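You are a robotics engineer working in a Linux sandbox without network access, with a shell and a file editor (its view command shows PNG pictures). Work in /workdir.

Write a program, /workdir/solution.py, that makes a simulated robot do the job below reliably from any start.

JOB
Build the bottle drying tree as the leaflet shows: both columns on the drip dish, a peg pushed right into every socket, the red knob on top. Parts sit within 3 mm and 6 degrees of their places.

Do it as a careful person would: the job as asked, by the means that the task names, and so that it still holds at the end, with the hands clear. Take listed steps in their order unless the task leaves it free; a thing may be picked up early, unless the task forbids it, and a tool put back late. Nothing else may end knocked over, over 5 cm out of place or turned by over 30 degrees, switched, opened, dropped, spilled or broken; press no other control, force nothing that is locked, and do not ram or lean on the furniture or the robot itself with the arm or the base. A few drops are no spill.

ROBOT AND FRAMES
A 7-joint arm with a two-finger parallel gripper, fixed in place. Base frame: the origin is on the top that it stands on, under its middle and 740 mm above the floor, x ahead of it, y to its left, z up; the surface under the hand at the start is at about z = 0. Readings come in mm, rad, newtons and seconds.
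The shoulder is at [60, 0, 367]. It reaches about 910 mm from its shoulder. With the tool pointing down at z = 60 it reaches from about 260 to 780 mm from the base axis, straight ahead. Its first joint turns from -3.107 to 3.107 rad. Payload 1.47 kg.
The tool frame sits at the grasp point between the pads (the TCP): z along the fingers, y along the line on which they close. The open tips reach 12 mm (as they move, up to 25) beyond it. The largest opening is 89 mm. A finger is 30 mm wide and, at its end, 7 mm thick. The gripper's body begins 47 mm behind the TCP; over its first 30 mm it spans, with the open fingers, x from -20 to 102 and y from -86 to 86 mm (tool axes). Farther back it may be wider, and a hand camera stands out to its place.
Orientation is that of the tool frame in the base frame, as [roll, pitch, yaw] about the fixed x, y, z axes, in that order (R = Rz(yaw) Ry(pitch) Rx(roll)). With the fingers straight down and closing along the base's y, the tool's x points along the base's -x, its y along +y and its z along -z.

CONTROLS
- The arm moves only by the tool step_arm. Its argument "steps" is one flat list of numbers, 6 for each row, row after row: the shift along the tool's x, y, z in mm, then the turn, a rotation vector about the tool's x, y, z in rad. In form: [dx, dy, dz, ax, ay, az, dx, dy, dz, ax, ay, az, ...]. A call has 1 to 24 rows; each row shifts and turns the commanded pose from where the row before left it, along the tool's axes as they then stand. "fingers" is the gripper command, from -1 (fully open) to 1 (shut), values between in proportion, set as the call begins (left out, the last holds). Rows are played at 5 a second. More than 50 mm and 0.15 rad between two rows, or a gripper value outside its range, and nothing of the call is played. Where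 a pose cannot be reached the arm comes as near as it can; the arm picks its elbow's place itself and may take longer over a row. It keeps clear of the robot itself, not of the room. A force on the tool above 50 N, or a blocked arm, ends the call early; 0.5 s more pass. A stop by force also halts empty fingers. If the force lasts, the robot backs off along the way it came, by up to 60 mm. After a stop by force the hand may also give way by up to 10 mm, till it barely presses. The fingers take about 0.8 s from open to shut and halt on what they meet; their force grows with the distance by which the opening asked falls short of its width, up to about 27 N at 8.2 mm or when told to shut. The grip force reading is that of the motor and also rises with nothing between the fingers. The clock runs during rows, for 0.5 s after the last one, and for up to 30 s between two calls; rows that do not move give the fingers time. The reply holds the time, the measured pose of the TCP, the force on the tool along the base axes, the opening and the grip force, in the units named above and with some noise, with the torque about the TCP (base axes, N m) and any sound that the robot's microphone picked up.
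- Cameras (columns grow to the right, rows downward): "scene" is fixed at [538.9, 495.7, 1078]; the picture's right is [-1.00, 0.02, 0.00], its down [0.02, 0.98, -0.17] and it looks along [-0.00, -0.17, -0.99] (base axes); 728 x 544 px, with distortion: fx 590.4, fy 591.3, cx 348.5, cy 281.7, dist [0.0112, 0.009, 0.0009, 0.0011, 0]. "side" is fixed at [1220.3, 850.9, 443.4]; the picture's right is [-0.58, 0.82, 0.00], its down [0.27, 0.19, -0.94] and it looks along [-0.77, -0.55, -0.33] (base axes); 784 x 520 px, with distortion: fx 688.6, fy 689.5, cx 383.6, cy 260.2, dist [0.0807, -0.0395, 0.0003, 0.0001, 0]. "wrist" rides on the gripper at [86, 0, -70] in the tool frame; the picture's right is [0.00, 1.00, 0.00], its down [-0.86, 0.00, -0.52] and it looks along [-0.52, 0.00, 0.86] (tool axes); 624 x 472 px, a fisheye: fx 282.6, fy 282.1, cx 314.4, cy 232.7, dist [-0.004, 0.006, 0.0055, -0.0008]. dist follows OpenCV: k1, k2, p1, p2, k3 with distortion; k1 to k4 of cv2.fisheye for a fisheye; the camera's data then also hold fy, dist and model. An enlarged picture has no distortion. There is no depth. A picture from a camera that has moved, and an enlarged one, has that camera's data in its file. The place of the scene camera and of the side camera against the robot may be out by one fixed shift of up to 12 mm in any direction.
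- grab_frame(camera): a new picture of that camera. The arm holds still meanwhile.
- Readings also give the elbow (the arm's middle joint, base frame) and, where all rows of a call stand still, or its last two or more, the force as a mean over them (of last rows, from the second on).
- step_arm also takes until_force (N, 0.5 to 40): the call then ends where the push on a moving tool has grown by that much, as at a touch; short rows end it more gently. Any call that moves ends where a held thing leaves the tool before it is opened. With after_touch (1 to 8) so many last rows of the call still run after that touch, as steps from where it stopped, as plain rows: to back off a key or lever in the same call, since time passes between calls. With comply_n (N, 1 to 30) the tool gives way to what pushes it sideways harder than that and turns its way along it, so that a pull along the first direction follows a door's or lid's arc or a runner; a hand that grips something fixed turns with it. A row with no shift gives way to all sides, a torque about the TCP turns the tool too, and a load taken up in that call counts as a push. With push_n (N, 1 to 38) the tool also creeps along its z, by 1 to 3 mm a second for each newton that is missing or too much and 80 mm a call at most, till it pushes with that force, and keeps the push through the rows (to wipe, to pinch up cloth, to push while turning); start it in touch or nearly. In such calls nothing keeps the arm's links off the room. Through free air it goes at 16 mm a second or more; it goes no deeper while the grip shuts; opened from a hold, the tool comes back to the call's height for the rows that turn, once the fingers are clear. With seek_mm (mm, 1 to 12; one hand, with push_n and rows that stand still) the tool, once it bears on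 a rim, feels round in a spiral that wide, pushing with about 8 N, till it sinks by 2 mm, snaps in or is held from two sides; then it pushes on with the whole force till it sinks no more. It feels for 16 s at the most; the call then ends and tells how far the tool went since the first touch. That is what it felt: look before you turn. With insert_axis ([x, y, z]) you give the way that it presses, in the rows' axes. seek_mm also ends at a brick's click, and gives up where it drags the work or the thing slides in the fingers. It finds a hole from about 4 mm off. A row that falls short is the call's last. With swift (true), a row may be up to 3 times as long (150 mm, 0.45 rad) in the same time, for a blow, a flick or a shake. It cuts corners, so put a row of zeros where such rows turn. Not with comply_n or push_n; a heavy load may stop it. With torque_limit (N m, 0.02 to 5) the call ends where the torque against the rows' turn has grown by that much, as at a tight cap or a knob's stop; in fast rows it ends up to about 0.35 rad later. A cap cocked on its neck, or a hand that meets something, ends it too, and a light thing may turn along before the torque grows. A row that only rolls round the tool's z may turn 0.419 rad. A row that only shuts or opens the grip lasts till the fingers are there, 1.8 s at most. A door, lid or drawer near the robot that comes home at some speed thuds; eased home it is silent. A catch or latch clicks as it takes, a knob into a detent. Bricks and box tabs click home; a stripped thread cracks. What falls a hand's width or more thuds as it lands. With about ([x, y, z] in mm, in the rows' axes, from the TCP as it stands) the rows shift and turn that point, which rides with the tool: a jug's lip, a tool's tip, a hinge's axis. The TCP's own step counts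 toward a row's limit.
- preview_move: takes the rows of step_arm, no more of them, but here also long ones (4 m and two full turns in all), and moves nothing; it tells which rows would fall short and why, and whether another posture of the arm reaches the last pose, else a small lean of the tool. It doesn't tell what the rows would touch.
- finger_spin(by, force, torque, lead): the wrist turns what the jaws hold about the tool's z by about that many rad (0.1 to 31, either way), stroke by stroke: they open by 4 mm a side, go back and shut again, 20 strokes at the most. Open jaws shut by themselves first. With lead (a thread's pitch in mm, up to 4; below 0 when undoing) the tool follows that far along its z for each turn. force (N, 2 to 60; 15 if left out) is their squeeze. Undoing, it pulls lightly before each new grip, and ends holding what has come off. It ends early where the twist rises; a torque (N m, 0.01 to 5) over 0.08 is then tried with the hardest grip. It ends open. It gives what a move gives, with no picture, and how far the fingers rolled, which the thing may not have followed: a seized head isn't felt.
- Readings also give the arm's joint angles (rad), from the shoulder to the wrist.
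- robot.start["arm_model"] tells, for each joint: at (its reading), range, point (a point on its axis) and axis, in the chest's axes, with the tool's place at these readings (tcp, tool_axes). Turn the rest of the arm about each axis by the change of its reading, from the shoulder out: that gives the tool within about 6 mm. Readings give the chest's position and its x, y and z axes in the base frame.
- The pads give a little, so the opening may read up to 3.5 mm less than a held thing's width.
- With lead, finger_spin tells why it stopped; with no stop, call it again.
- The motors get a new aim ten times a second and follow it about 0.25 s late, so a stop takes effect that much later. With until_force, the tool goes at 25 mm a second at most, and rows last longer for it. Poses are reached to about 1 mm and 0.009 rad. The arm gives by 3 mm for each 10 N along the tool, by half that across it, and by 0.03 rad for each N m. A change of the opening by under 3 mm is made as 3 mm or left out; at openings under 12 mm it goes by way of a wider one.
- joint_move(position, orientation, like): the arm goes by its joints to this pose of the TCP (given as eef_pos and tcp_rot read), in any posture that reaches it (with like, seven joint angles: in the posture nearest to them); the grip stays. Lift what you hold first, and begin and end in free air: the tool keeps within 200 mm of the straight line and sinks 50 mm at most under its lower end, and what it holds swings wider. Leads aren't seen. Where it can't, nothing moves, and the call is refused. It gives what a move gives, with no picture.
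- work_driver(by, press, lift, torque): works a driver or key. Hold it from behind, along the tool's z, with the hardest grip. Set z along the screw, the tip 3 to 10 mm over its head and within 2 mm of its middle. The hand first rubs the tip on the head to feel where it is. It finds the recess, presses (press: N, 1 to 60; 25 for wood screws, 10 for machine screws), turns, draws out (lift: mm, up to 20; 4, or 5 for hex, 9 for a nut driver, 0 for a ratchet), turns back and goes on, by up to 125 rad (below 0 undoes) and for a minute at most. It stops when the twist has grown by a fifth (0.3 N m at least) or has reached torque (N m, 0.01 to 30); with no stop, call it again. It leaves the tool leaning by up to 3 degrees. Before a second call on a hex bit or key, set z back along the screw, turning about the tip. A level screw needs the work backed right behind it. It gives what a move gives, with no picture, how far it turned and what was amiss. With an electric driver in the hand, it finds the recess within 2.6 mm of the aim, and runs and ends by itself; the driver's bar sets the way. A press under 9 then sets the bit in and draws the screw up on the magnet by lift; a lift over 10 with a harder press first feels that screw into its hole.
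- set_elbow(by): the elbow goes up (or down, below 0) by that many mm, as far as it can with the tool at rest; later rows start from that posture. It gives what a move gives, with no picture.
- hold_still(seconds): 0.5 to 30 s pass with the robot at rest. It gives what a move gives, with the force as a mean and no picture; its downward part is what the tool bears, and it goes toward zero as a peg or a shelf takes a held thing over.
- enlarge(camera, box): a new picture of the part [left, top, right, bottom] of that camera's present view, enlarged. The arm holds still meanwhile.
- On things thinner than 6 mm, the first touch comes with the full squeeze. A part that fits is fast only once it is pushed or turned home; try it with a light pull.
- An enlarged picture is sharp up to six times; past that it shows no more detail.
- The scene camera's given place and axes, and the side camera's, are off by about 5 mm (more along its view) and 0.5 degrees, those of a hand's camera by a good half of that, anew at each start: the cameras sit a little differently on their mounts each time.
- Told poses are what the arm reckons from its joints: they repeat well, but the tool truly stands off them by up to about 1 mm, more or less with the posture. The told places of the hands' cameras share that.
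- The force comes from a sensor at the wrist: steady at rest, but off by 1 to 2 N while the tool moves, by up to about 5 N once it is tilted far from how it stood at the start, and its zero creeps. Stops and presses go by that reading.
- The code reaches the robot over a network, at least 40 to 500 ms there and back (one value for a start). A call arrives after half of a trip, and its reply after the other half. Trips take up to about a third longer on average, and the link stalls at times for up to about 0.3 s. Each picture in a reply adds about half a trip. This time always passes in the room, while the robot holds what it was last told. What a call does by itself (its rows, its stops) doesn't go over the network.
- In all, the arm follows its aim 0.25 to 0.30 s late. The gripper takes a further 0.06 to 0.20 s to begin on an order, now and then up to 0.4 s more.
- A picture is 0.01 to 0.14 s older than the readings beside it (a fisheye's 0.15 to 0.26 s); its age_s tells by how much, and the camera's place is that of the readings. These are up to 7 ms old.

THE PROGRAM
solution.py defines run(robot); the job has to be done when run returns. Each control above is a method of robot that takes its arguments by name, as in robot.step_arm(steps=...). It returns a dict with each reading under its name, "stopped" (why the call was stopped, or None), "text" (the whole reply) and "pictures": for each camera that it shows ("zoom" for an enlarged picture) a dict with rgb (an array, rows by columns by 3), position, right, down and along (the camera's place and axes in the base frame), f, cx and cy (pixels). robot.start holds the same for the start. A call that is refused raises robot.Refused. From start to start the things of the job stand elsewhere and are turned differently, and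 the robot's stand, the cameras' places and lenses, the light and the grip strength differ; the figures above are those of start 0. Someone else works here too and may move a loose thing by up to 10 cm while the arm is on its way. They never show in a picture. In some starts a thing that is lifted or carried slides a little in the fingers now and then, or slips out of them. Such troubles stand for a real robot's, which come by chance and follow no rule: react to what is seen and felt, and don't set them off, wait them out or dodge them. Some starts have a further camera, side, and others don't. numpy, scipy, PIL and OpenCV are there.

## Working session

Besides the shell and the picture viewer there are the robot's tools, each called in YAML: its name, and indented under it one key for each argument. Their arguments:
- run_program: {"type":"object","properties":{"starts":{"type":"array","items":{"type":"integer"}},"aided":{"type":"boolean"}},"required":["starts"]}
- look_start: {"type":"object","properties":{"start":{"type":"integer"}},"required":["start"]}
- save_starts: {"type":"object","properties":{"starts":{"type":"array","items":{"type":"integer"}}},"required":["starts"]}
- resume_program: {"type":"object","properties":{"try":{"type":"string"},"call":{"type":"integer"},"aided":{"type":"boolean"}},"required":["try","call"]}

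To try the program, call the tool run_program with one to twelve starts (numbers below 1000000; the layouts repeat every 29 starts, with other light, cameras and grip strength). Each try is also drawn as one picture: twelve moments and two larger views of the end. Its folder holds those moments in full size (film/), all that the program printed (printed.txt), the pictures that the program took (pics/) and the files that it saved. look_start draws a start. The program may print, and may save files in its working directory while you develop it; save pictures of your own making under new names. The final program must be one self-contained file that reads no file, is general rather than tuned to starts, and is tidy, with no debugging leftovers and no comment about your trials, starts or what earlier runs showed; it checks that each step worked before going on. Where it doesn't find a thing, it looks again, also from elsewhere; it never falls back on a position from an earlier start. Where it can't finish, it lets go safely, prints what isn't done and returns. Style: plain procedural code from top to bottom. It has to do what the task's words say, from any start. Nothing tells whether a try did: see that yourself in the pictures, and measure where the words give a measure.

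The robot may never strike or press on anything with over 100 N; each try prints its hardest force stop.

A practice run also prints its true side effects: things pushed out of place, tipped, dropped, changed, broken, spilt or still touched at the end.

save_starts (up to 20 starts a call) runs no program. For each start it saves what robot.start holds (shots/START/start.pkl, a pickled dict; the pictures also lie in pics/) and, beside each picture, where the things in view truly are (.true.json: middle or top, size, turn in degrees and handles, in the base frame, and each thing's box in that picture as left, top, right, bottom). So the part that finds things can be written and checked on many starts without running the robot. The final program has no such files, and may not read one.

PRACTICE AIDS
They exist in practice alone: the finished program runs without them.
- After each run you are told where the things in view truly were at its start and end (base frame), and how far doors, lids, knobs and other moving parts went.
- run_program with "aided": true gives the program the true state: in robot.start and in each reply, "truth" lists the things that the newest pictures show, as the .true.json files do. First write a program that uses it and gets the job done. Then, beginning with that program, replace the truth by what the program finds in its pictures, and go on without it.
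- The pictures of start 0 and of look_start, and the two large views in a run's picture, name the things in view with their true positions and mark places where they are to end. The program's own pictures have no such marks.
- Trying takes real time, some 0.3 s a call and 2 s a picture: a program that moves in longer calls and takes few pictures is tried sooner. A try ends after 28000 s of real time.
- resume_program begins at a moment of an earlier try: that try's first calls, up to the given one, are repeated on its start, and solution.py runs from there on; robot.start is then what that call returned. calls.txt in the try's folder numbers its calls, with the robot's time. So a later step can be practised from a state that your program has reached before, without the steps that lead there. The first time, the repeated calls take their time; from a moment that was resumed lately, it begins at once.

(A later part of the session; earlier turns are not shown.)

```bash
cd /workdir && cat src/20_arm.py src/40_plan.py
```

```text
# ---------------------------------------------------------------- the arm's geometry

SHOULDER = np.array([60.0, 0, 367])
LINKS = np.array([SHOULDER, [0, 0, 0], [0, 0, 293], [52.5, 0, 0], [-77.5, 0, 342.5], [0, 0, 0], [-76, 0, 97]])
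FLANGE_TO_TCP = 149.8
JOINT_LOW = np.array([-2.9, -1.9, -1, 0.3, -2.5, -1.5, -2.85])
JOINT_HIGH = np.array([2.9, 1.95, 1, 3.08, 2.5, 2.9, 2.85])


def forward(q):
    """Tool poses and the places of the seven joints, for rows of joint angles."""
    R, p, joints = np.eye(3), np.zeros((len(q), 3)), []
    for i, link in enumerate(LINKS):
        p = p + R @ link
        joints.append(p)
        R = R @ Rotation.from_rotvec(q[:, i, None] * (Y if i % 2 else Z)).as_matrix()
    T = np.tile(np.eye(4), (len(q), 1, 1))
    T[:, :3, :3], T[:, :3, 3] = R * [-1, -1, 1], p + FLANGE_TO_TCP * R[..., 2]
    return T, np.stack(joints, 1)


def posture_for_roll(T, roll):
    """Joint angles with the elbow up for given angles of the last joint, and how far they miss the pose."""
    z = T[..., :3, 2]
    out = np.cos(roll)[..., None] * T[..., :3, 0] - np.sin(roll)[..., None] * T[..., :3, 1]
    wrist = T[..., :3, 3] - (97 + FLANGE_TO_TCP) * z - 76 * out - SHOULDER
    upper, lower = math.hypot(52.5, 293), math.hypot(77.5, 342.5)
    span, radius = norm(wrist), norm(wrist[..., :2])
    q1, slope = np.arctan2(wrist[..., 1], wrist[..., 0]), np.arctan2(radius, wrist[..., 2])
    at_shoulder = np.arccos(np.clip((upper ** 2 + span ** 2 - lower ** 2) / (2 * upper * span), -1, 1))
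    at_wrist = np.arccos(np.clip((lower ** 2 + span ** 2 - upper ** 2) / (2 * lower * span), -1, 1))
    q2 = slope - at_shoulder - math.atan2(52.5, 293)
    bend = slope + at_wrist + math.atan2(77.5, 342.5)
    forearm = np.stack([np.sin(bend) * np.cos(q1), np.sin(bend) * np.sin(q1), np.cos(bend)], -1)
    side = np.stack([-np.sin(q1), np.cos(q1), 0 * q1], -1)
    hinge = np.cross(out, z)
    q5 = np.arctan2(-(hinge * np.cross(side, forearm)).sum(-1), (hinge * side).sum(-1))
    q6 = np.arctan2((z * np.cross(hinge, forearm)).sum(-1), (z * forearm).sum(-1))
    q = np.stack([q1, q2, 0 * q1, bend - q2, q5, q6, roll + 0 * q1], -1)
    return q, (forearm * hinge).sum(-1), span, radius


def postures(T, near=None):
    """The best joint angles for each of the poses T, and their awkwardness (infinite if out of reach)."""
    rolls = np.linspace(JOINT_LOW[6], JOINT_HIGH[6], 58)
    step = rolls[1] - rolls[0]
    miss = posture_for_roll(T[:, None], rolls[None])[1]
    i, j = np.nonzero(miss[:, :-1] * miss[:, 1:] <= 0)
    change = miss[i, j] - miss[i, j + 1] + 1e-12
    q, _, span, radius = posture_for_roll(T[i], rolls[j] + step * miss[i, j] / change)
    cost = (0.12 * q[:, 4] ** 2 + 0.02 * q[:, 6] ** 2 + 2 * np.maximum(np.abs(q[:, 6]) - 2.3, 0) ** 2
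            + (np.maximum(span - 610, 0) / 35) ** 2 + (np.maximum(200 - span, 0) / 60) ** 2
            + (np.maximum(180 - radius, 0) / 70) ** 2 + 8 * np.maximum(0.3 - np.abs(change) / step, 0) ** 2)
    cost[(q < JOINT_LOW - 1e-6).any(1) | (q > JOINT_HIGH + 1e-6).any(1) | (span > 644) | (radius < 100)] = np.inf
    rank = cost if near is None else cost + 10 * norm(q - np.broadcast_to(near, (len(T), 7))[i])
    order = np.argsort(-rank)
    best, best_cost = np.zeros((len(T), 7)), np.full(len(T), np.inf)
    best[i[order]], best_cost[i[order]] = q[order], cost[order]
    return best, best_cost


def tip_reach(opening):
    return float(np.interp(opening, [0, 16, 36, 60, 89], [24.5, 25.4, 24.6, 21.2, 12.4]))


def hand_balls(opening):
    """The hand as balls (x, y, z, radius) in the tool frame."""
    y, tip = opening / 2, tip_reach(opening)
    half = [[x, y + 3.5, tip - z, 3.5] for x in (-12, 0, 12) for z in (3.3, 13, 25, 38)]
    half += [[0, y + 8, tip - 18, 7.5], [0, y + 8, tip - 32, 7.5], [0, y + 14, tip - 46, 14], [0, y + 30, tip - 60, 10],
             [0, y + 36, tip - 72, 10], [15, 43, -51, 8], [-15, 43, -51, 8], [0, 28, -67, 24], [0, 22, -100, 32],
             [0, 12, -135, 40], [0, 50, -152, 14]]
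    middle = [[0, 0, -67, 24], [15, 0, -51, 8], [-15, 0, -51, 8], [-45, 0, -98, 19], [-45, 0, -118, 19],
              [90, 0, -74, 21], [62, 0, -98, 9]] + [[0, 0, z, 42] for z in (-170, -205, -240, -265)]
    return np.vstack([half, np.array(half) * [1, -1, 1, 1], middle])


def hand_slabs(opening):
    """The parts of the hand that its camera sees."""
    y, tip = opening / 2, tip_reach(opening)
    slabs = [slab((-24, -52, -140), (26, 52, -41))]
    for x, y0, y1, z0, z1 in ((16.5, y + 0.3, y + 8, tip - 50, tip + 1), (11, y + 5, y + 16, tip - 50, tip - 9),
                              (17, y + 1, y + 28, tip - 75, tip - 34), (9, y + 10, y + 48, tip - 85, tip - 46)):
        slabs += [slab((-x, y0, z0), (x, y1, z1)), slab((-x, -y1, z0), (x, -y0, z1))]
    return slabs


def arm_balls(q, opening):
    """Centres and radii of balls that cover the hand, the wrist and the forearm, for rows of joint angles."""
    T, joints = forward(q)
    hand = hand_balls(opening)
    forearm = [joints[:, 4] + share * (joints[:, 3] - joints[:, 4]) for share in (0, 0.2, 0.4)]
    return np.concatenate([apply(T, hand[:, :3]), np.stack(forearm, 1)], 1), np.r_[hand[:, 3], 68, 62, 58]


def hidden_by_arm(q, eye, points):
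    """Which points the arm hides, or nearly hides, from a fixed camera."""
    centres, radii = arm_balls(q[None], 89)
    joints = forward(q[None])[1][0]
    links = np.vstack([np.linspace(joints[1], joints[3], 6), np.linspace(joints[3], joints[4], 7)])
    centres, radii = np.vstack([centres[0], links]) - eye, np.r_[radii, np.full(len(links), 85)]
    rays = (points - eye) / norm(points - eye)[:, None]
    return (norm(np.cross(rays[:, None], centres)) < radii + 10).any(1)


# ---------------------------------------------------------------- choosing grips and ways

STAND_OFF = 65.0  # how far the open hand stands back from a part to look at it
PLAY = 22.0  # how much wider than the part the fingers open


def obstacles(without=None):
    found = TABLE + ROBOT_BODY + S['unknown']
    if S['board'] is not None:
        found = found + placed(BOARD_BODY + LEAFLET_SIDE, S['board'])
    for thing in S['things']:
        if thing is not without and thing['state'] != 'held':
            found = found + placed(PARTS[thing['kind']]['body'], thing['pose'])
    return found


def list_grips(kind):
    """All tool poses on a part, in its frame, at which the fingers get round it: poses, widths, reluctance."""
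    part, grips = PARTS[kind], []
    for height, width, beyond, rolls, leans, reluctance in part['holds']:
        balls = np.vstack([hand_balls(opening) - [0, 0, back, 0] for opening, back in (
            (width + PLAY, 0), (width + PLAY, 15), (width + PLAY, 35), (width + 4, 0))])
        for roll in rolls:
            for lean in leans:
                T = tool_pose(Z * height, roll * DEG, lean * DEG) @ shift(0, 0, beyond - tip_reach(width))
                if (room(apply(T, balls[:, :3]), part['body']) - balls[:, 3]).min() > 1.0:
                    grips.append((T, width, reluctance + 0.4 * abs(lean * DEG) + 0.2 * (lean < 0)))
    return [np.array(column) for column in zip(*grips)]


def grip_costs(kind, T, way_out, grips, widths, around):
    """How awkward each grip is on a part at T in each of the part's turns, and the joint angles for it.

    The hand has to get there with open fingers, and to move the part by way_out with shut ones."""
    turns = np.array(PARTS[kind]['turns'])
    tools = (T @ turns[None] @ grips[:, None]).reshape(-1, 4, 4)
    width = np.repeat(widths, len(turns))
    cost, joints = np.full(len(tools), np.inf), np.zeros((len(tools), 7))
    for w in np.unique(width):
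        live = np.flatnonzero((width == w) & (tools[:, 2, 2] < 0.2))
        q, awkward = postures(tools[live])
        for opening, move in ((w + PLAY, None), (w, None), (w + PLAY, -STAND_OFF), (w + PLAY, -25.0), (w, way_out)):
            live, q, awkward = (a[np.isfinite(awkward)] for a in (live, q, awkward))
            if not len(live):
                break
            there = q
            if move is not None:
                moved = tools[live] @ shift(Z * move) if np.isscalar(move) else shift(move) @ tools[live]
                there, also = postures(moved, q)
                awkward = np.maximum(awkward, also) + np.where(np.abs(there - q).max(1) < 0.7, 0, np.inf)
            centres, radii = arm_balls(there, opening)
            margin = np.clip(0.1 * norm(centres[0] - centres[0, 0]) - 3.5, 0.6, 12)
            slack = room(centres, around) - radii - margin
            awkward = awkward + np.where(slack.min(1) < 0, np.inf, 0.12 * np.exp(-(slack / margin).min(1).clip(0) / 2))
        cost[live], joints[live] = awkward, q
    return cost.reshape(len(grips), -1), joints.reshape(len(grips), -1, 7)


def place_costs(kind, place, grips, widths, around):
    """As grip_costs, for a place with a pose and a depth of entry. The knob needs a quarter turn of freedom."""
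    T = place['pose']
    way_out = T[:3, 2] * (place['entry'] + 15) if place['entry'] else Z * 30
    cost, joints = grip_costs(kind, T, way_out, grips, widths, around)
    if kind == 'knob' and place['entry']:
        smooth = np.abs(np.roll(joints, -1, 1) - joints).max(2) < 0.8
        cost = np.max([np.roll(np.where(smooth, cost, np.inf), -i, 1) for i in range(-3, 4)], 0)
    return cost, joints


def spare_places(kind, around):
    """Where a part could be put down for a while, the handiest first."""
    part, places = PARTS[kind], []
    if kind == 'peg':
        for hole in RACK_HOLES:
            T = S['board'] @ hole
            if all(t['state'] == 'held' or norm(t['pose'][:3, 3] - T[:3, 3]) > 15 for t in S['things']):
                places.append(dict(pose=T, entry=22.0, state='racked'))
    spots = [apply(S['board'], (x, y, 0)) for x in (-200, -100, 0, 100, 200) for y in (195, -170)]
    spots = [p for p in spots if room(p + Z * 60, [o for o in around if o is not TABLE[0]]) > 47 and on_table(p)
             and room(p + Z * 100, around) > 80]
    spots = sorted(spots, key=lambda p: abs(norm((p - SHOULDER)[:2]) - 520))[:3]
    for tilt, roll in part['rests'][kind == 'peg':]:
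        for p in spots:
            home = math.atan2(-p[1], SHOULDER[0] - p[0])
            headings = (0, 30, -30, 60, -60, 90, -90, 120, -120) if tilt else (0, 30, 60) if kind == 'column' else (0,)
            for heading in headings:
                T = resting(part, p, home + heading * DEG, tilt, roll)
                above_ground = apply(T, part['balls'][:, :3]) + Z * 25
                if (room(above_ground, around) - part['balls'][:, 3]).min() > 12:
                    places.append(dict(pose=T, entry=0.0, state='loose'))
    return places


def way_out_of(thing):
    return Z * 35 if thing['state'] == 'loose' else thing['pose'][:3, 2] * 36


def choose_grip(thing, goal, detour=True):
    """The best grip on a thing (cost, tool pose on it, width, joint angles) and the place to take it to.

    That place is the goal if one grip serves for both, and else a spare place for a new grip."""
    kind, around = thing['kind'], obstacles(thing)
    grips, widths, reluctance = S['grips'][kind]
    here, joints = grip_costs(kind, thing['pose'], way_out_of(thing), grips, widths, around)
    here = here + reluctance[:, None] + 0.04 * norm(joints - S['q'])
    usable = np.flatnonzero(np.isfinite(here.min(1)))
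    if not len(usable):
        raise Trouble(f'the hand cannot get at the {kind}')

    def best(place):
        there, joints_there = place_costs(kind, place, grips[usable], widths[usable], around)
        swing = norm(joints[usable][:, :, None] - joints_there[:, None])
        total = (here[usable][:, :, None] + there[:, None] + 0.05 * swing).min(2)
        i, j = np.unravel_index(total.argmin(), total.shape)
        i, cost = usable[i], total[i, j]
        return dict(cost=cost, tool=PARTS[kind]['turns'][j] @ grips[i], width=widths[i], q=joints[i, j], place=place)

    direct = best(goal)
    if direct['cost'] < 5 or not detour:
        return direct
    at_goal = place_costs(kind, goal, grips, widths, around)[0].min(1) + reluctance
    onward = np.argsort(at_goal)[:min(150, np.isfinite(at_goal).sum())]
    chosen, least = direct, direct['cost']
    for place in spare_places(kind, around) if len(onward) else []:
        choice = best(place)
        if choice['cost'] + 2 < least:
            then = place_costs(kind, place, grips[onward], widths[onward], around)[0].min(1) + at_goal[onward]
            cost = choice['cost'] + 2 + min(then.min(), 12 + 3 * math.acos(min(place['pose'][2, 2], 1)))
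            if cost < least:
                chosen, least = choice, cost
    if not np.isfinite(least):
        raise Trouble(f'no grip on the {kind} will do')
    return chosen


def raised(q, height):
    """Joint angles for the tool that much higher, drawn in or pushed out where the reach asks for it."""
    if not height:
        return q
    T = forward(q[None])[0][0]
    out = (T[:3, 3] - SHOULDER) * [1, 1, 0]
    steps = np.array([0, -30, 30, -60, 60, -100, -150])
    there, cost = postures(np.array([shift(Z * height + step * out / norm(out)) @ T for step in steps]), q)
    cost = cost + np.abs(steps) / 60 + np.abs(there - q).max(1)
    return there[cost.argmin()] if np.isfinite(cost.min()) else q


def sweep(corners):
    """Joint angles along straight joint moves through the corners, one row of step_arm apart."""
    path = [corners[0]]
    for a, b in zip(corners, corners[1:]):
        T = forward(np.linspace(a, b, 9))[0]
        rows = 8 * max(norm(np.diff(T[:, :3, 3], axis=0)).max() / 38,
                       max(norm(rotation_between(*pair)) for pair in zip(T, T[1:])) / 0.12, np.abs(b - a).max() / 1.4)
        path += list(np.linspace(a, b, math.ceil(rows) + 1)[1:])


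def route(start, end, opening):
    """The lowest way in joint angles that keeps the arm, and what it holds, clear of everything."""
    around, held = obstacles(), S['held']
    heights = (0, 50, 100, 160, 230, 310)
    ups, downs = ([raised(q, h) for h in heights] for q in (start, end))
    best, best_slack = None, -np.inf
    for i, j in sorted(np.ndindex(len(heights), len(heights)), key=lambda ij: heights[ij[0]] + heights[ij[1]]):
        path = sweep([start, ups[i], downs[j], end])
        fine = np.vstack([np.linspace(path[:-1], path[1:], 3, endpoint=False).swapaxes(0, 1).reshape(-1, 7), end])
        centres, radii = arm_balls(fine, opening)
        if held:
            balls = PARTS[held['kind']]['balls']
            centres = np.concatenate([centres, apply(forward(fine)[0] @ held['in_hand'], balls[:, :3])], 1)
            radii = np.r_[radii, balls[:, 3]]
        gaps = room(centres, around) - radii
        wanted = np.minimum(np.minimum(*[gaps[k] - 1 + 0.15 * norm(centres - centres[k]) for k in (0, -1)]), 22)
        slack = (gaps - wanted).min()
        if slack > best_slack and (gaps - np.minimum(np.minimum(gaps[0], gaps[-1]) - 1, 5)).min() > 0:
            best, best_slack = path, slack
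        if best_slack > -2:
            break
    if best is None:
        raise Trouble('there is no clear way for the arm')
    return best
```

```bash
cd /workdir && cat src/30_vision.py
```

```text
# ---------------------------------------------------------------- cameras

def camera(picture, name):
    """A picture with its camera's pose, corrected by what has been learnt about that camera."""
    told = shift(picture['position'])
    told[:3, :3] = Rotation.from_matrix(np.c_[picture['right'], picture['down'], picture['along']]).as_matrix()
    view = dict(picture, name=name, told=told, pose=told @ S['correction'][name])
    view['blockers'] = [(S['tool'], hand_slabs(S['opening']))] if name == 'wrist' else []
    return view


def project(view, points):
    p = apply(inverse(view['pose']), points)
    model, k = view.get('model'), view.get('dist')
    if model == 'fisheye':
        r = norm(p[..., :2]) + 1e-9
        a = np.arctan2(r, p[..., 2])
        xy = p[..., :2] * (a * (1 + k[0] * a ** 2 + k[1] * a ** 4 + k[2] * a ** 6 + k[3] * a ** 8) / r)[..., None]
    else:
        xy = p[..., :2] / np.maximum(p[..., 2:], 1)
        if model:
            r2 = np.minimum((xy ** 2).sum(-1, keepdims=True), 2)
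            xy = xy * (1 + k[0] * r2 + k[1] * r2 ** 2)
    return xy * [view['f'], view.get('fy', view['f'])] + [view['cx'], view['cy']]


def in_picture(view, uv, border=0):
    height, width = view['rgb'].shape[:2]
    return (uv >= border).all(-1) & (uv < [width - border, height - border]).all(-1)


def at_height(view, uv, z):
    """The point at height z that a pixel of an enlarged picture shows."""
    ray = view['pose'][:3, :3] @ [(uv[0] - view['cx']) / view['f'], (uv[1] - view['cy']) / view['f'], 1]
    eye = view['pose'][:3, 3]
    return eye + ray * (z - eye[2]) / ray[2]


def from_above(view, image, z, low, high, cell):
    """An image redrawn on the level plane at height z, and the place that each of its pixels shows."""
    x, y = np.meshgrid(np.arange(low[0], high[0], cell), np.arange(low[1], high[1], cell))
    places = np.dstack([x, y, np.full(x.shape, z)])
    return cv2.remap(image, project(view, places).astype(np.float32), None, cv2.INTER_LINEAR), places


def tint(view, colour):
    """How surely each pixel has the colour of the green or the red parts, from 0 to 1."""
    if colour not in view:
        r, g, b = cv2.split(cv2.GaussianBlur(view['rgb'].astype(np.float32), (0, 0), 0.7))
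        if colour == 'green':
            view[colour] = np.clip(np.minimum((g - r) / (g + r + 12), (g - b) / (g + b + 12) + 0.05) / 0.12, 0, 1)
        else:
            view[colour] = np.clip(((r - g) / (r + g + 12) - 0.36) / 0.16, 0, 1)
    return view[colour]


def shades(view):
    """Brightness and two colour differences, on a scale on which edges count alike in light and in shade."""
    if 'shades' not in view:
        r, g, b = cv2.split(np.log(cv2.GaussianBlur(view['rgb'].astype(np.float32), (0, 0), 0.8) + 14))
        view['shades'] = np.dstack([(r + g + b) / 3, 2.0 * (g - r), 1.5 * (g - b)])
    return view['shades']


# ---------------------------------------------------------------- fitting a part's edges to a picture

def behind(convex, eye, points):
    """Which points lie within or behind a convex body."""
    along = (points - eye) @ convex['normals'].T
    free = convex['limits'] - 0.15 - convex['normals'] @ eye
    share = free / np.where(along == 0, 1e-9, along)
    return np.where(along < 0, share, 0).max(1) < np.minimum(np.where(along >= 0, share, 1).min(1), 1)


def visible_edges(view, part, T, blockers):
    """A part's edge points in sight: places, pixels, outward directions in the picture, and which are outline."""
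    eye = view['pose'][:3, 3]
    own_eye = apply(inverse(T), eye)
    found = []
    for body in part['solids']:
        edges = body['edges']
        ray = own_eye - edges[:, 0]
        facing = (edges[:, 2:] @ (ray / norm(ray)[:, None])[..., None])[..., 0]
        outline = facing[:, 0] * facing[:, 1] < 0
        keep = outline | ((facing.min(1) > 0.1) & ((edges[:, 2] * edges[:, 3]).sum(1) < 0.8))
        edges, outline = edges[keep], outline[keep]
        keep = np.ones(len(edges), bool)
        for other in part['solids']:
            if other is not body:
                keep &= ~behind(other, own_eye, edges[:, 0])
                outline &= ~behind(other, own_eye, 2 * edges[:, 0] - own_eye)
        found.append((edges[keep], outline[keep]))
    edges, outline = (np.concatenate(column) for column in zip(*found))
    points = apply(T, edges[:, 0])
    uv = project(view, points)
    keep = in_picture(view, uv, 4)
    for pose, bodies in view['blockers'] + list(blockers):
        back = inverse(pose)
        for body in bodies:
            keep[keep] = ~behind(body, apply(back, eye), apply(back, points[keep]))
    edges, points, uv = edges[keep], points[keep], uv[keep]
    run = project(view, points + 0.1 * edges[:, 1] @ T[:3, :3].T) - uv
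    across = np.c_[run[:, 1], -run[:, 0]] / (norm(run)[:, None] + 1e-9)
    outward = project(view, points + 0.1 * (edges[:, 2] + edges[:, 3]) @ T[:3, :3].T) - uv
    return points, uv, across * np.where((across * outward).sum(1) < 0, -1, 1)[:, None], outline[keep]


def edge_evidence(view, part, T, blockers, span):
    """For each edge point in sight: its place, its pixels of sideways motion for each mm, and how much
    the picture looks like that edge at each pixel from -span to span across it."""
    points, uv, across, outline = visible_edges(view, part, T, blockers)
    if len(points) < 12:
        raise Trouble('the part is out of sight')
    steps = np.arange(-span - 2, span + 3)
    lines = uv[:, None] + steps[:, None] * across[:, None]
    sideways = (across[:, ::-1] * [-1, 1])[:, None]

    def sample(image):
        return sum(cv2.remap(image, (lines + side * sideways).astype(np.float32), None, cv2.INTER_LINEAR,
                             borderMode=cv2.BORDER_REPLICATE) for side in (-2, 0, 2)) / 3

    shade = sample(shades(view))
    jump = norm(shade[:, 2:] - shade[:, :-2])
    jump = np.maximum(jump - np.median(jump, axis=1, keepdims=True), 0)
    strength = (jump ** 2 / (jump ** 2 + 0.08 ** 2) + jump / (jump + 0.5))[:, 1:-1] / 2
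    if part['colour']:
        colour = maximum_filter1d(sample(tint(view, part['colour'])), 3, axis=1)
        inside, outside = colour[:, :-4], colour[:, 4:]
        strength *= np.where(outline[:, None], 0.3 + 0.45 * inside + 0.45 * np.maximum(inside - outside, 0),
                             0.25 + 0.6 * np.maximum(inside, outside))
    left, middle, right = jump[:, :-2], jump[:, 1:-1], jump[:, 2:]
    strength *= (middle >= left) & (middle > right)
    exact = steps[2:-2] + np.clip((left - right) / np.minimum(2 * (left + right - 2 * middle), -1e-6), -0.5, 0.5)
    local = apply(inverse(view['pose']), points)
    motion = np.c_[across, -(across * local[:, :2]).sum(1) / local[:, 2]] * (view['f'] / local[:, 2:])
    return points, motion @ view['pose'][:3, :3].T, strength, exact


def nearest_edges(strength, exact):
    """The offset of the likeliest edge on each line, and the weight that it deserves."""
    span = strength.shape[1] // 2
    best = (strength * np.exp(-(exact / span) ** 2)).argmax(1)
    rows = np.arange(len(best))
    offset = exact[rows, best]
    return offset, strength[rows, best] / (1 + (3 * offset / span) ** 2) ** 2


def fit(view, part, T, doubt, blockers=(), frame=None):
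    """The pose near T at which a part's edges meet those of the picture, and the share of them that do.

    doubt is the spread of T: three shifts and three turns, along and about the axes of frame."""
    frame = shift(apply(T, part['middle'])) if frame is None else frame
    doubt, axes, random = np.array(doubt, float), frame[:3, :3], np.random.default_rng(0)

    def pose(x):
        return frame @ shift(x[:3] * doubt[:3]) @ turn(x[3:] * doubt[3:]) @ inverse(frame) @ T

    def evidence(x, span):
        points, motion, strength, exact = edge_evidence(view, part, pose(x), blockers, span)
        arm = points - apply(frame, x[:3] * doubt[:3])
        return np.c_[motion @ axes, np.cross(arm, motion) @ axes] * doubt, strength, exact

    x = np.zeros(6)
    spread = norm(evidence(x, 2)[0]).mean()
    for scale in (1.0, 0.35):
        span = int(np.clip(3 * spread * scale, 8, 90))
        J, strength, _ = evidence(x, span)
        strength[:, [0, -1]] = 0
        rows, mean, root = np.arange(len(J)), np.zeros(6), np.eye(6) * scale
        for blur in np.geomspace(max(span / 9, 1.5), 1.0, 7):
            field = np.minimum(gaussian_filter1d(strength, blur, axis=1) * blur * 2.5, 0.9)
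            tries = mean + random.standard_normal((1200, 6)) @ root.T
            columns = np.clip(np.rint(tries @ J.T).astype(int) + span, 0, 2 * span)
            score = field[rows, columns].mean(1) - 0.004 * ((x + tries) ** 2).sum(1)
            best = tries[np.argsort(-score)[:40]]
            mean, root = best[:10].mean(0), np.linalg.cholesky(1.3 * np.cov(best.T) + 1e-9 * np.eye(6))
        x = x + mean
    for span in (7, 5, 4, 3, 3):
        J, strength, exact = evidence(x, span)
        offset, weight = nearest_edges(strength, exact)
        weighted = J.T * weight / 2
        x = x + np.linalg.solve(weighted @ J + np.eye(6), weighted @ offset - x)
    return pose(x), float(np.mean((np.abs(offset) < 1.5) & (weight > 0.04)))


def calibrate(views, board):
    """The wrist camera's correction and the board's pose that best explain several pictures of the dish."""
    doubt = np.array([3, 3, 3, 0.005, 0.005, 0.005, 50, 50, 10, 0.001, 0.001, 0.2])
    x = np.zeros(12)
    points = []
    for view, seen in views:
        places, motion, strength, exact = edge_evidence(view, DISH, seen, (), 3)
        offset, weight = nearest_edges(strength, exact)
        uv, across = visible_edges(view, DISH, seen, ())[1:3]
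        points.append((apply(inverse(seen), places), uv + offset[:, None] * across, across,
                       weight * norm(motion) ** -2 * 100 / weight.sum()))

    def poses(x):
        return shift(x[:3]) @ turn(x[3:6]), board @ shift(x[6:9]) @ turn(x[9:])

    def errors(x):
        correction, T = poses(x)
        return np.concatenate([
            ((project(dict(view, pose=view['told'] @ correction), apply(T, own)) - uv) * across).sum(1) * weight ** 0.5
            for (view, _), (own, uv, across, weight) in zip(views, points)] + [x / doubt])

    for _ in range(4):
        e = errors(x)
        J = np.stack([(errors(x + 1e-4 * step) - e) / 1e-4 for step in np.eye(12)], 1)
        x = x - np.linalg.lstsq(J, e, rcond=None)[0]
    return *poses(x), norm(errors(x)[:-12]) / math.sqrt(100 * len(views))


# ---------------------------------------------------------------- finding things

WORK_LOW, WORK_HIGH, CELL = (0, -400), (1050, 800), 2.0


def find_dish(view):
    """The middle of the dish's green rim on the table, or None."""
    green, places = from_above(view, tint(view, 'green'), RIM_TOP, WORK_LOW, WORK_HIGH, CELL)
    radius = np.hypot(*np.mgrid[-62:63, -62:63]) * CELL
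    ring, within = np.abs(radius - RIM_RADIUS) < 4, np.abs(radius - RIM_RADIUS + 14) < 5
    votes = cv2.filter2D(green, -1, ring / ring.sum() - within / within.sum())
    return places.reshape(-1, 3)[votes.argmax()] * [1, 1, 0] if votes.max() > 0.13 else None


def silhouette(view, part, T, scale=1.0, grow=0):
    """The pixels that a part covers, in a picture shrunk by scale."""
    mask = np.zeros([int(n * scale) for n in view['rgb'].shape[:2]], np.uint8)
    for body in part['solids']:
        uv = np.clip((project(view, apply(T, body['corners'])) + 0.5) * scale - 0.5, -3000, 3000)
        cv2.fillConvexPoly(mask, cv2.convexHull(np.int32(uv * 16)), 1, shift=4)
    return cv2.dilate(mask, np.ones((2 * grow + 1, 2 * grow + 1), np.uint8)) if grow else mask


def loose_colour(view, colour, known):
    """The pixels of a colour that belong neither to the dish nor to the known things."""
    mask = (tint(view, colour) > 0.5).astype(np.uint8)
    pixels = view['f'] / norm(view['pose'][:3, 3] - S['board'][:3, 3])
    grow = int(2.5 * pixels) + 1
    mask[silhouette(view, dict(solids=DISH['solids'][:1]), S['board'], grow=grow) > 0] = 0
    a = np.linspace(0, 2 * math.pi, 60)
    rim = apply(S['board'], np.c_[RIM_RADIUS * np.cos(a), RIM_RADIUS * np.sin(a), np.full(len(a), RIM_TOP - 1)])
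    cv2.polylines(mask, [np.int32(np.clip(project(view, rim), -9000, 9000))], True, 0, int(10 * pixels) + 2)
    for thing in known:
        if PARTS[thing['kind']]['colour'] == colour:
            mask[silhouette(view, PARTS[thing['kind']], thing['pose'], grow=grow) > 0] = 0
    size = int(11 * pixels) | 1
    return cv2.morphologyEx(mask, cv2.MORPH_OPEN, cv2.getStructuringElement(cv2.MORPH_ELLIPSE, (size, size)))


def on_table(point):
    """Whether a place is on this side of the leaflet and off the robot's stand."""
    own = apply(inverse(S['board']), point)
    return -238 < own[1] < 450 and abs(own[0]) < 560 and not (point[0] < 125 and abs(point[1]) < 220)


def find_patches(view, kind, known):
    """The places of the patches that have the colour and about the size of a kind of part."""
    mask = loose_colour(view, PARTS[kind]['colour'], known)
    plan, places = from_above(view, mask, 40.0, WORK_LOW, WORK_HIGH, CELL)
    count, labels = cv2.connectedComponents(cv2.dilate(plan, np.ones((5, 5), np.uint8)))
    patches = [places[(labels == i) & (plan > 0)] for i in range(1, count)]
    least = 900 if kind == 'column' else 400
    return [p.mean(0) for p in sorted(patches, key=len, reverse=True)
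            if least < len(p) * CELL ** 2 < 16 * least and on_table(p.mean(0))]


def ground(point):
    """The height of the table, the board or the dish's floor under a point."""
    x, y, _ = apply(inverse(S['board']), point)
    level = 17.0 if math.hypot(x, y) < 105 else BOARD_TOP if abs(x) < 345 and -225 < y < 115 else 0.0
    return S['board'][2, 3] + level


def resting(part, point, heading, tilt, roll):
    """The pose of a part that lies in a given way with its middle over a point."""
    T = turn(Z * heading) @ turn(Y * tilt) @ turn(Z * roll)
    lowest = min((body['corners'] @ T[2, :3]).min() for body in part['solids'])
    middle = apply(T, part['middle'])
    return shift(point[0] - middle[0], point[1] - middle[1], ground(point) - lowest) @ T


def match_outline(view, part, mask, ways):
    """Poses of a part whose outline covers a patch, best first, from ways to lie (heading, tilt, roll)."""
    scale = 0.2
    patch = cv2.resize(mask * 255, [int(n * scale) for n in mask.shape[::-1]], interpolation=cv2.INTER_AREA) > 127
    centre = np.argwhere(patch).mean(0)[::-1]
    rough = dict(solids=[dict(corners=b['corners'][::4 if len(b['corners']) > 40 else 1]) for b in part['solids']])
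    point = at_height(view, centre / scale, 40)
    matches = []
    for way in ways:
        T = resting(part, point, *way)
        for _ in range(2):
            drawn = np.argwhere(silhouette(view, rough, T, scale))
            if len(drawn):
                z = apply(T, part['middle'])[2]
                T = shift(at_height(view, centre / scale, z) - at_height(view, drawn.mean(0)[::-1] / scale, z)) @ T
        drawn = silhouette(view, rough, T, scale) > 0
        matches.append(((drawn & patch).sum() / (drawn | patch).sum(), T))
    return sorted(matches, key=lambda match: -match[0])


def recognise(view, kind, known):
    """The pose of the column or knob in the middle of an enlarged picture, or None."""
    part = PARTS[kind]
    mask = loose_colour(view, part['colour'], known)
    count, labels, stats, centres = cv2.connectedComponentsWithStats(cv2.dilate(mask, np.ones((15, 15), np.uint8)))
    if count < 2:
        return None
    worth = stats[1:, 4] / (100 + norm(centres[1:] - np.array(mask.shape[::-1]) / 2)) ** 2
    mask = mask * (labels == 1 + worth.argmax())
    if mask.sum() < 500:
        return None
    rolls = (0,) if kind == 'knob' else range(0, 90, 18)
    usual = [(h * DEG, tilt, roll) for tilt, roll in part['rests'] for h in range(0, 360 if tilt else 90, 10)]
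    unusual = [(h * DEG, t * DEG, r * DEG) for t in range(20, 181, 20) for h in range(0, 360, 18) for r in rolls]
    best, best_score = None, 0.0
    for ways, doubt in ((usual, [2, 2, 3, 0.03, 0.03, 0.06]), (unusual, [3, 3, 8, 0.12, 0.12, 0.12])):
        tried = []
        for overlap, T in match_outline(view, part, mask, ways):
            if overlap < 0.45 or len(tried) == (3 if ways is usual else 6):
                break
            if all(T[:3, 2] @ other[:3, 2] < math.cos(25 * DEG) for other in tried):
                tried.append(T)
                T, share = fit(view, part, T, doubt, blockers_of(known))
                if share > best_score:
                    best, best_score = T, share
        if best_score > 0.7:
            break
    return best if best_score > 0.45 else None


def blockers_of(things):
    return [(thing['pose'], PARTS[thing['kind']]['solids']) for thing in things]
```

```bash
cd /workdir && cat t2.py t3.py t4.py base.py; ls runs/005_start0 runs/005_start0/pics | head -50; cat shots/0/pics/*scene.true.json | head -c 3000
```

```text
exec(open('base.py').read()); exec(open('cam.py').read())
V=pickle.load(open('runs/010_start0/hand.pkl','rb'))
ims=[]
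for i,v in enumerate(V):
    im=v['rgb'].copy()
    if i<3:
        ax=np.eye(3)[0 if i<2 else 1]; st=50 if i==0 else 20
        for a in np.arange(-200,201,st):
            for z in np.arange(-300,41,st):
                u=proj(v,v['p']+v['R']@(ax*a+[0,0,z]))[0]
                cv2.drawMarker(im,tuple(np.int32(u)),(255,0,255) if a or z else (0,255,255),0,7)
    ims.append(im[:,110:680])
cv2.imwrite('pics/a.png',np.hstack(ims)[...,::-1])
d=pickle.load(open('shots/0/start.pkl','rb'))['pictures']['scene']
for z in(70,100):
  for u in[(563,35),(578,222),(727,215),(605,100)]:
    r=d['along']+d['right']*(u[0]-d['cx'])/d['f']+d['down']*(u[1]-d['cy'])/d['f']; print(u,d['position']+r*(z-d['position'][2])/r[2])
import pickle,json,time
exec(''.join(open(f'src/{f}').read() for f in['10_head.py','20_arm.py','30_vision.py']))
np.set_printoptions(precision=2,suppress=True,linewidth=160)
def truth(s):
    th={}
    for c in ['scene','wrist','side']:
        for t in json.load(open(f'shots/{s}/pics/000_{c}.true.json'))['things']: th[(t['name'],tuple(t.get('centre',[0])))]=t
    return list(th.values())
if __name__=='__main__':
  for s in range(29):
    d=pickle.load(open(f'shots/{s}/start.pkl','rb'))
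    S['correction']=dict(scene=np.eye(4),wrist=np.eye(4))
    q=np.array(d['joint angles']); T=forward(q[None])[0][0]
    q2,c=postures(T[None]); T2=forward(q2)[0][0]
    v=camera(d['pictures']['scene'],'scene')
    p=find_dish(v); th=truth(s); dish=[t for t in th if t['name']=='drip dish'][0]
    if p is None: print(s,'no dish'); continue
    S['board']=shift(p)@turn(Z*(dish['yaw']+180)*DEG)
    out=[]
    for kind,name in(('column','green column'),('knob','red top knob')):
        P=find_patches(v,kind,[]); tr=np.array([t['centre'] for t in th if t['name']==name])
        out.append([int(norm(tr[:,:2]-x[:2]).min()) for x in P]); out.append(hidden_by_arm(q,v['pose'][:3,3],tr).astype(int))
    print(s,'fk',norm(T[:3,3]-d['eef_pos']).round(1),'ik',c,abs(T2-T).max().round(2),'dish',(p-dish['centre'])[:2],out)
import sys
exec(open('t3.py').read().split("if __name__")[0]); exec(open('src/40_plan.py').read())
t=time.time()
S['grips']={k:list_grips(k) for k in PARTS}; print({k:len(v[0]) for k,v in S['grips'].items()},time.time()-t)
HEAD={9:None}
def desc(c,T):
    tool=T@c['tool']; g=c['tool']
    return 'c%.1f w%d h%d beta%d tilt%d'%(c['cost'],c['width'],apply(g,Z*12)[2],np.degrees(np.arccos(np.clip(-g[2,2],-1,1))),np.degrees(np.arccos(np.clip(-tool[2,2],-1,1))))
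for s in map(int,sys.argv[1:]):
    th=truth(s); dish=[t for t in th if t['name']=='drip dish'][0]
    S.update(board=shift(*dish['centre'][:2],0)@turn(Z*(dish['yaw']+180)*DEG),unknown=[],held=None,things=[],q=np.array([.6,0,0,2,0,1,0]))
    for t_ in th:
        k={'green column':'column','red top knob':'knob'}.get(t_['name'])
        if k:
            tl=t_['tilt']*DEG
            T=resting(PARTS[k],np.array(t_['centre']),t_['yaw']*DEG if not tl else {22:90,9:100,12:60,15:30,16:120,24:-90,28:90}[s]*DEG,tl,45*DEG if tl else 0)
            S['things'].append(dict(kind=k,pose=T,state='loose'))
    S['things']+=[dict(kind='peg',pose=S['board']@h,state='racked') for h in RACK_HOLES]
    c1=S['board']@shift(0,0,HUB_TOP); c2=c1@COLUMN_TOP
    steps=[('column',c1)]+[('peg',c1@k@shift(0,0,-SOCKET_DEPTH)) for k in SOCKETS]+[('column',c2)]+[('peg',c2@k@shift(0,0,-SOCKET_DEPTH)) for k in SOCKETS]+[('knob',c2@COLUMN_TOP)]
    print('start',s); t=time.time(); pegs=[]
    for kind,G in steps:
        goal=dict(pose=G,entry=PARTS[kind]['entry'],state='fitted')
        cand=[x for x in S['things'] if x['kind']==kind and x['state']!='fitted']
        thing=min(cand,key=lambda x:norm(x['pose'][:2,3]-SHOULDER[:2]))
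        for i in range(4):
            try: c=choose_grip(thing,goal)
            except Trouble as e: print('  ',kind,e); break
            d=desc(c,thing['pose'])
            if kind=='peg': pegs.append(d.split(' ')[0]+d.split(' ')[3][4:].join('()'))
            else: print('  ',kind,thing['pose'][:3,3],d,'->','goal' if c['place'] is goal else (c['place']['pose'][:3,3],c['place']['pose'][:3,2]))
            thing['pose']=c['place']['pose']; thing['state']=c['place']['state']
            if c['place'] is goal: break
    print('  ',*pegs,'%.1fs'%(time.time()-t))
import math, time
import numpy as np
import cv2
from scipy.spatial.transform import Rotation as Rot
np.set_printoptions(precision=2,suppress=True,linewidth=160)
S={}
def upd(r):
    S['r']=r
    if 'eef_pos' in r:
        S['p']=np.array(r['eef_pos'],float); S['R']=Rot.from_euler('xyz',r['tcp_rot']).as_matrix()
    return r
def rows_to(p0,R0,p,R,lin=45.,ang=0.14):
    rv=Rot.from_matrix(R0.T@R).as_rotvec()
    n=max(1,math.ceil(np.linalg.norm(p-p0)/lin),math.ceil(np.linalg.norm(rv)/ang))
    out=[];Rc=R0
    dR=Rot.from_rotvec(rv/n).as_matrix()
    for i in range(n):
        out.append(list(Rc.T@(p-p0)/n)+list(rv/n)); Rc=Rc@dR
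    return out
def go(robot,p,R=None,lin=45.,ang=.14,**kw):
    if R is None: R=S['R']
    rows=rows_to(S['p'],S['R'],np.array(p,float),R,lin,ang)
    for i in range(0,len(rows),24):
        r=upd(robot.step_arm(steps=[float(x) for row in rows[i:i+24] for x in row],**kw))
        if r['stopped']: print('STOP',r['stopped']); break
    return r
def Rz(a): return Rot.from_euler('z',a).as_matrix()
def Ry(a): return Rot.from_euler('y',a).as_matrix()
DOWN=np.diag([-1.,1,-1])
def tool(yaw,tilt=0.):
    return Rz(yaw)@Ry(-tilt)@DOWN
def show(tag=''):
    r=S['r']; print(tag,'t',r['clock'],'p',S['p'],'F',r['wrist_force'],'T',r['ft_torque'],'op',r['opening'],'gf',r['gripper_force'],'q',np.array(r['joint angles']),r['stopped'])
runs/005_start0:
calls.txt
film
film.png
pics
printed.txt
solution.py
views.pkl

runs/005_start0/pics:
000_scene.json
000_scene.png
000_side.json
000_side.png
000_wrist.json
000_wrist.png
004_zoom.json
004_zoom.png
007_zoom.json
007_zoom.png
011_zoom.json
011_zoom.png
014_zoom.json
014_zoom.png
018_zoom.json
018_zoom.png
021_zoom.json
021_zoom.png
025_zoom.json
025_zoom.png
028_zoom.json
028_zoom.png
033_zoom.json
033_zoom.png
036_zoom.json
036_zoom.png
040_zoom.json
040_zoom.png
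043_zoom.json
043_zoom.png
047_zoom.json
047_zoom.png
050_zoom.json
050_zoom.png
054_zoom.json
054_zoom.png
057_zoom.json
057_zoom.png
061_zoom.json
061_zoom.png
{"time_s": 0.0, "things": [{"name": "drip dish", "centre": [532.0, 263.0, 45.0], "size": [220.0, 214.0, 66.0], "yaw": -179.0, "tilt": 0, "foot_top_z": [12.0, 78.0], "box": [293, 202, 416, 323]}, {"name": "green column", "centre": [861.0, 337.0, 70.0], "size": [96.0, 96.0, 116.0], "yaw": 78.0, "tilt": 0, "foot_top_z": [12.0, 128.0], "box": [140, 278, 194, 332]}, {"name": "white peg", "centre": [696.0, 345.0, 62.0], "size": [12.0, 12.0, 100.0], "yaw": -179.0, "tilt": 0, "foot_top_z": [12.0, 112.0], "box": [252, 298, 266, 312]}, {"name": "white peg", "centre": [696.0, 299.0, 62.0], "size": [12.0, 12.0, 100.0], "yaw": -179.0, "tilt": 0, "foot_top_z": [12.0, 112.0], "box": [252, 271, 266, 287]}, {"name": "white peg", "centre": [697.0, 253.0, 62.0], "size": [12.0, 12.0, 100.0], "yaw": -179.0, "tilt": 0, "foot_top_z": [12.0, 112.0], "box": [252, 244, 266, 262]}, {"name": "white peg", "centre": [697.0, 207.0, 62.0], "size": [12.0, 12.0, 100.0], "yaw": -179.0, "tilt": 0, "foot_top_z": [12.0, 112.0], "box": [252, 218, 266, 237]}, {"name": "green column", "centre": [242.0, 403.0, 58.0], "size": [96.0, 96.0, 116.0], "yaw": 38.0, "tilt": 0, "foot_top_z": [0.0, 116.0], "box": [500, 313, 545, 359]}, {"name": "white peg", "centre": [366.0, 342.0, 62.0], "size": [12.0, 12.0, 100.0], "yaw": -179.0, "tilt": 0, "foot_top_z": [12.0, 112.0], "box": [444, 293, 459, 307]}, {"name": "white peg", "centre": [366.0, 296.0, 62.0], "size": [12.0, 12.0, 100.0], "yaw": -179.0, "tilt": 0, "foot_top_z": [12.0, 112.0], "box": [443, 265, 458, 281]}, {"name": "white peg", "centre": [367.0, 250.0, 62.0], "size": [12.0, 12.0, 100.0], "yaw": -179.0, "tilt":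 0, "foot_top_z": [12.0, 112.0], "box": [441, 238, 456, 256]}, {"name": "white peg", "centre": [367.0, 204.0, 62.0], "size": [12.0, 12.0, 100.0], "yaw": -179.0, "tilt": 0, "foot_top_z": [12.0, 112.0], "box": [440, 213, 454, 232]}, {"name": "red top knob", "centre": [263.0, 200.0, 43.0], "size": [36.0, 36.0, 62.0], "yaw": -68.0, "tilt": 0, "foot_top_z": [12.0, 74.0], "box": [488, 211, 514, 238]}, {"name": "leaflet", "centre": [538.0, -105.0, 133.0], "size": [420.0, 193.0, 265.0], "yaw": 179.0, "tilt": 0, "foot_top_z": [0.0, 265.0], "box": [215, -2, 471, 128]}, {"name": "tree board", "centre": [532.0, 208.0, 17.0], "size": [690.0, 340.0, 34.0], "yaw": -179.0, "tilt": 0, "foot_top_z": [0.0, 34.0], "box": [165, 144, 547, 333]}]}
```

View /workdir/start0/pics/000_scene.png

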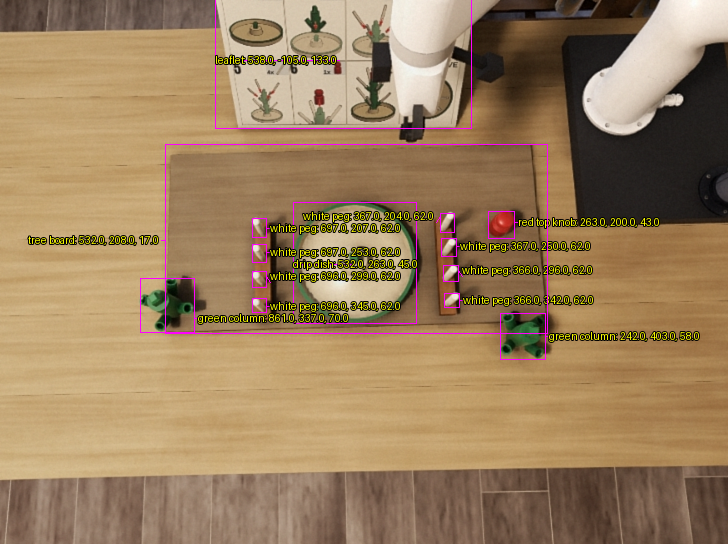

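View /workdir/start0/pics/000_side.png

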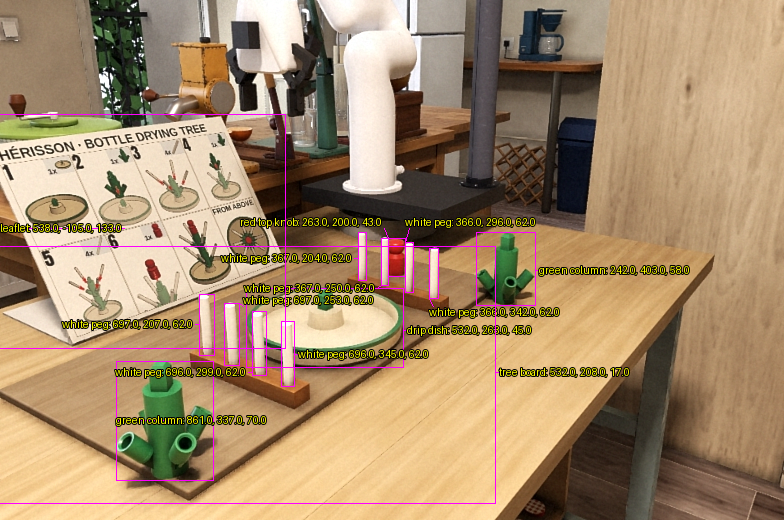

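```bash
cd /workdir
python3 t3.py 2>&1 | cut -c1-170 | head -30; python3 - <<'E'
import pickle
V=pickle.load(open('runs/005_start0/views.pkl','rb'))
print(type(V), V.keys() if isinstance(V,dict) else len(V))
for k in V:
    print(k,len(V[k]),V[k][0].keys(), [ (v['f'],v['rgb'].shape) for v in V[k]][:2])
E
sed -n '/^def run/,$p' runs/005_start0/solution.py
```

```text
0 fk 0.4 ik [inf] 0.0 dish [-8. 15.] [[11, 17], array([0, 0]), [17], array([0])]
1 fk 0.6 ik [0.12] 0.0 dish [-23. -21.] [[26, 40], array([0, 1]), [41], array([1])]
2 fk 0.7 ik [0.12] 0.0 dish [12. -1.] [[16, 9], array([0, 0]), [6], array([0])]
3 fk 0.3 ik [0.05] 0.0 dish [-6.  3.] [[9, 3], array([0, 0]), [9], array([0])]
4 fk 1.2 ik [0.08] 0.0 dish [-3. -1.] [[8, 6], array([0, 1]), [5], array([1])]
5 fk 0.8 ik [0.1] 0.0 dish [2. 2.] [[6, 9], array([0, 0]), [2], array([0])]
6 fk 0.3 ik [0.05] 0.0 dish [ -6. -15.] [[23, 14], array([0, 0]), [16], array([0])]
7 fk 0.5 ik [0.31] 0.0 dish [-8.  2.] [[14, 1], array([0, 0]), [10], array([0])]
8 fk 0.8 ik [0.06] 0.01 dish [ 7. -6.] [[10, 12], array([0, 0]), [9], array([0])]
9 fk 0.5 ik [inf] 0.0 dish [-4. -8.] [[18, 9], array([0, 0]), [10], array([0])]
10 fk 0.9 ik [0.14] 0.0 dish [-2. -1.] [[2, 7], array([0, 0]), [9], array([1])]
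11 fk 0.1 ik [0.07] 0.0 dish [-4. -1.] [[12, 5], array([0, 0]), [6], array([0])]
12 fk 0.6 ik [inf] 0.0 dish [-1. -3.] [[15, 3], array([0, 0]), [5], array([0])]
13 fk 0.5 ik [0.08] 0.01 dish [ 3. -2.] [[10, 7], array([0, 0]), [7], array([0])]
14 fk 0.3 ik [0.5] 0.0 dish [ 3. -7.] [[10, 12], array([0, 0]), [7], array([0])]
15 fk 0.5 ik [0.09] 0.01 dish [14. -6.] [[19, 24], array([0, 0]), [10], array([0])]
16 fk 1.1 ik [0.13] 0.0 dish [ 1. -3.] [[7, 9], array([0, 0]), [16], array([1])]
17 fk 1.0 ik [0.08] 0.01 dish [ -9. -10.] [[19, 14], array([0, 0]), [12], array([0])]
18 fk 0.5 ik [0.07] 0.0 dish [ 8. -3.] [[5, 11], array([0, 0]), [8], array([0])]
19 fk 0.6 ik [0.24] 0.0 dish [ -1. -14.] [[14, 18], array([0, 0]), [17], array([1])]
20 fk 0.5 ik [inf] 0.0 dish [ -6. -10.] [[19, 11], array([0, 0]), [15], array([0])]
21 fk 0.5 ik [inf] 0.0 dish [3. 2.] [[7, 5], array([0, 0]), [8], array([0])]
22 fk 0.2 ik [0.09] 0.0 dish [-11.   2.] [[7, 10], array([0, 1]), [13], array([0])]
23 fk 0.3 ik [inf] 0.0 dish [ 7. -4.] [[14, 8], array([0, 0]), [4], array([0])]
24 fk 0.7 ik [0.26] 0.0 dish [-7. -1.] [[15, 3], array([0, 0]), [3], array([0])]
25 fk 0.3 ik [inf] 0.0 dish [-10. -13.] [[22, 13], array([0, 0]), [17], array([0])]
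26 fk 0.1 ik [inf] 0.0 dish [2. 1.] [[4, 8], array([0, 0]), [2], array([0])]
27 fk 0.2 ik [inf] 0.0 dish [-3. -4.] [[11, 6], array([0, 0]), [6], array([0])]
28 fk 0.3 ik [inf] 0.0 dish [-3.  0.] [[13, 4], array([0, 0]), [9], array([0])]
<class 'dict'> dict_keys(['dish', 'col', 'knob', 'rack', 'hand'])
dish 7 dict_keys(['position', 'right', 'down', 'along', 'f', 'cx', 'cy', 'age_s', 'rgb', 'p', 'R', 'name']) [(1942.6, (624, 624, 3)), (1920.8, (624, 624, 3))]
col 6 dict_keys(['position', 'right', 'down', 'along', 'f', 'cx', 'cy', 'age_s', 'rgb', 'p', 'R', 'name']) [(1203.7, (624, 624, 3)), (1206.9, (624, 624, 3))]
knob 2 dict_keys(['position', 'right', 'down', 'along', 'f', 'cx', 'cy', 'age_s', 'rgb', 'p', 'R', 'name']) [(2043.7, (624, 624, 3)), (2065.3, (624, 624, 3))]
rack 2 dict_keys(['position', 'right', 'down', 'along', 'f', 'cx', 'cy', 'age_s', 'rgb', 'p', 'R', 'name']) [(928.0, (624, 624, 3)), (1487.9, (624, 624, 3))]
hand 1 dict_keys(['position', 'right', 'down', 'along', 'f', 'cx', 'cy', 'fy', 'dist', 'model', 'age_s', 'rgb']) [(282.6, (472, 624, 3))]
def run(robot):
    init(robot)
    out={'dish':[],'col':[],'knob':[],'rack':[],'hand':[]}
    def view(key,P,rad,yaw,dist,tilt=0):
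        R=tool(yaw,tilt)
        p=np.array(P)-R@(np.array([86,0,-70])+dist*np.array([-.52,0,.86]))
        if np.linalg.norm(Rot.from_matrix(R.T@S['R']).as_rotvec())>0.3 or not out[key]: jm(robot,p,R)
        else: go(robot,p,R)
        still(robot); show(key)
        out[key].append(shoot(robot,'wrist',P,rad))
    for yaw in [1.2,2.0,2.9,-2.3,-1.5,-0.6]:
        view('dish',[532,263,60],35,yaw,220)
    view('dish',[532,263,30],130,-.6,350)
    view('rack',[366,273,60],110,-.6,350)
    view('rack',[366,296,60],55,2.,270)
    for yaw,tilt in [(2,0),(2.9,0),(-2.3,0),(-1.3,0),(-0.3,0),(-0.3,0.5)]:
        view('col',[242,403,62],72,yaw,290,tilt)
    view('knob',[263,200,43],45,-0.8,300,0)
    view('knob',[263,200,43],45,-1.5,300,0.5)
    out['hand'].append(robot.grab_frame(camera='wrist')['pictures']['wrist'])
    pickle.dump(out,open('views.pkl','wb'))
```

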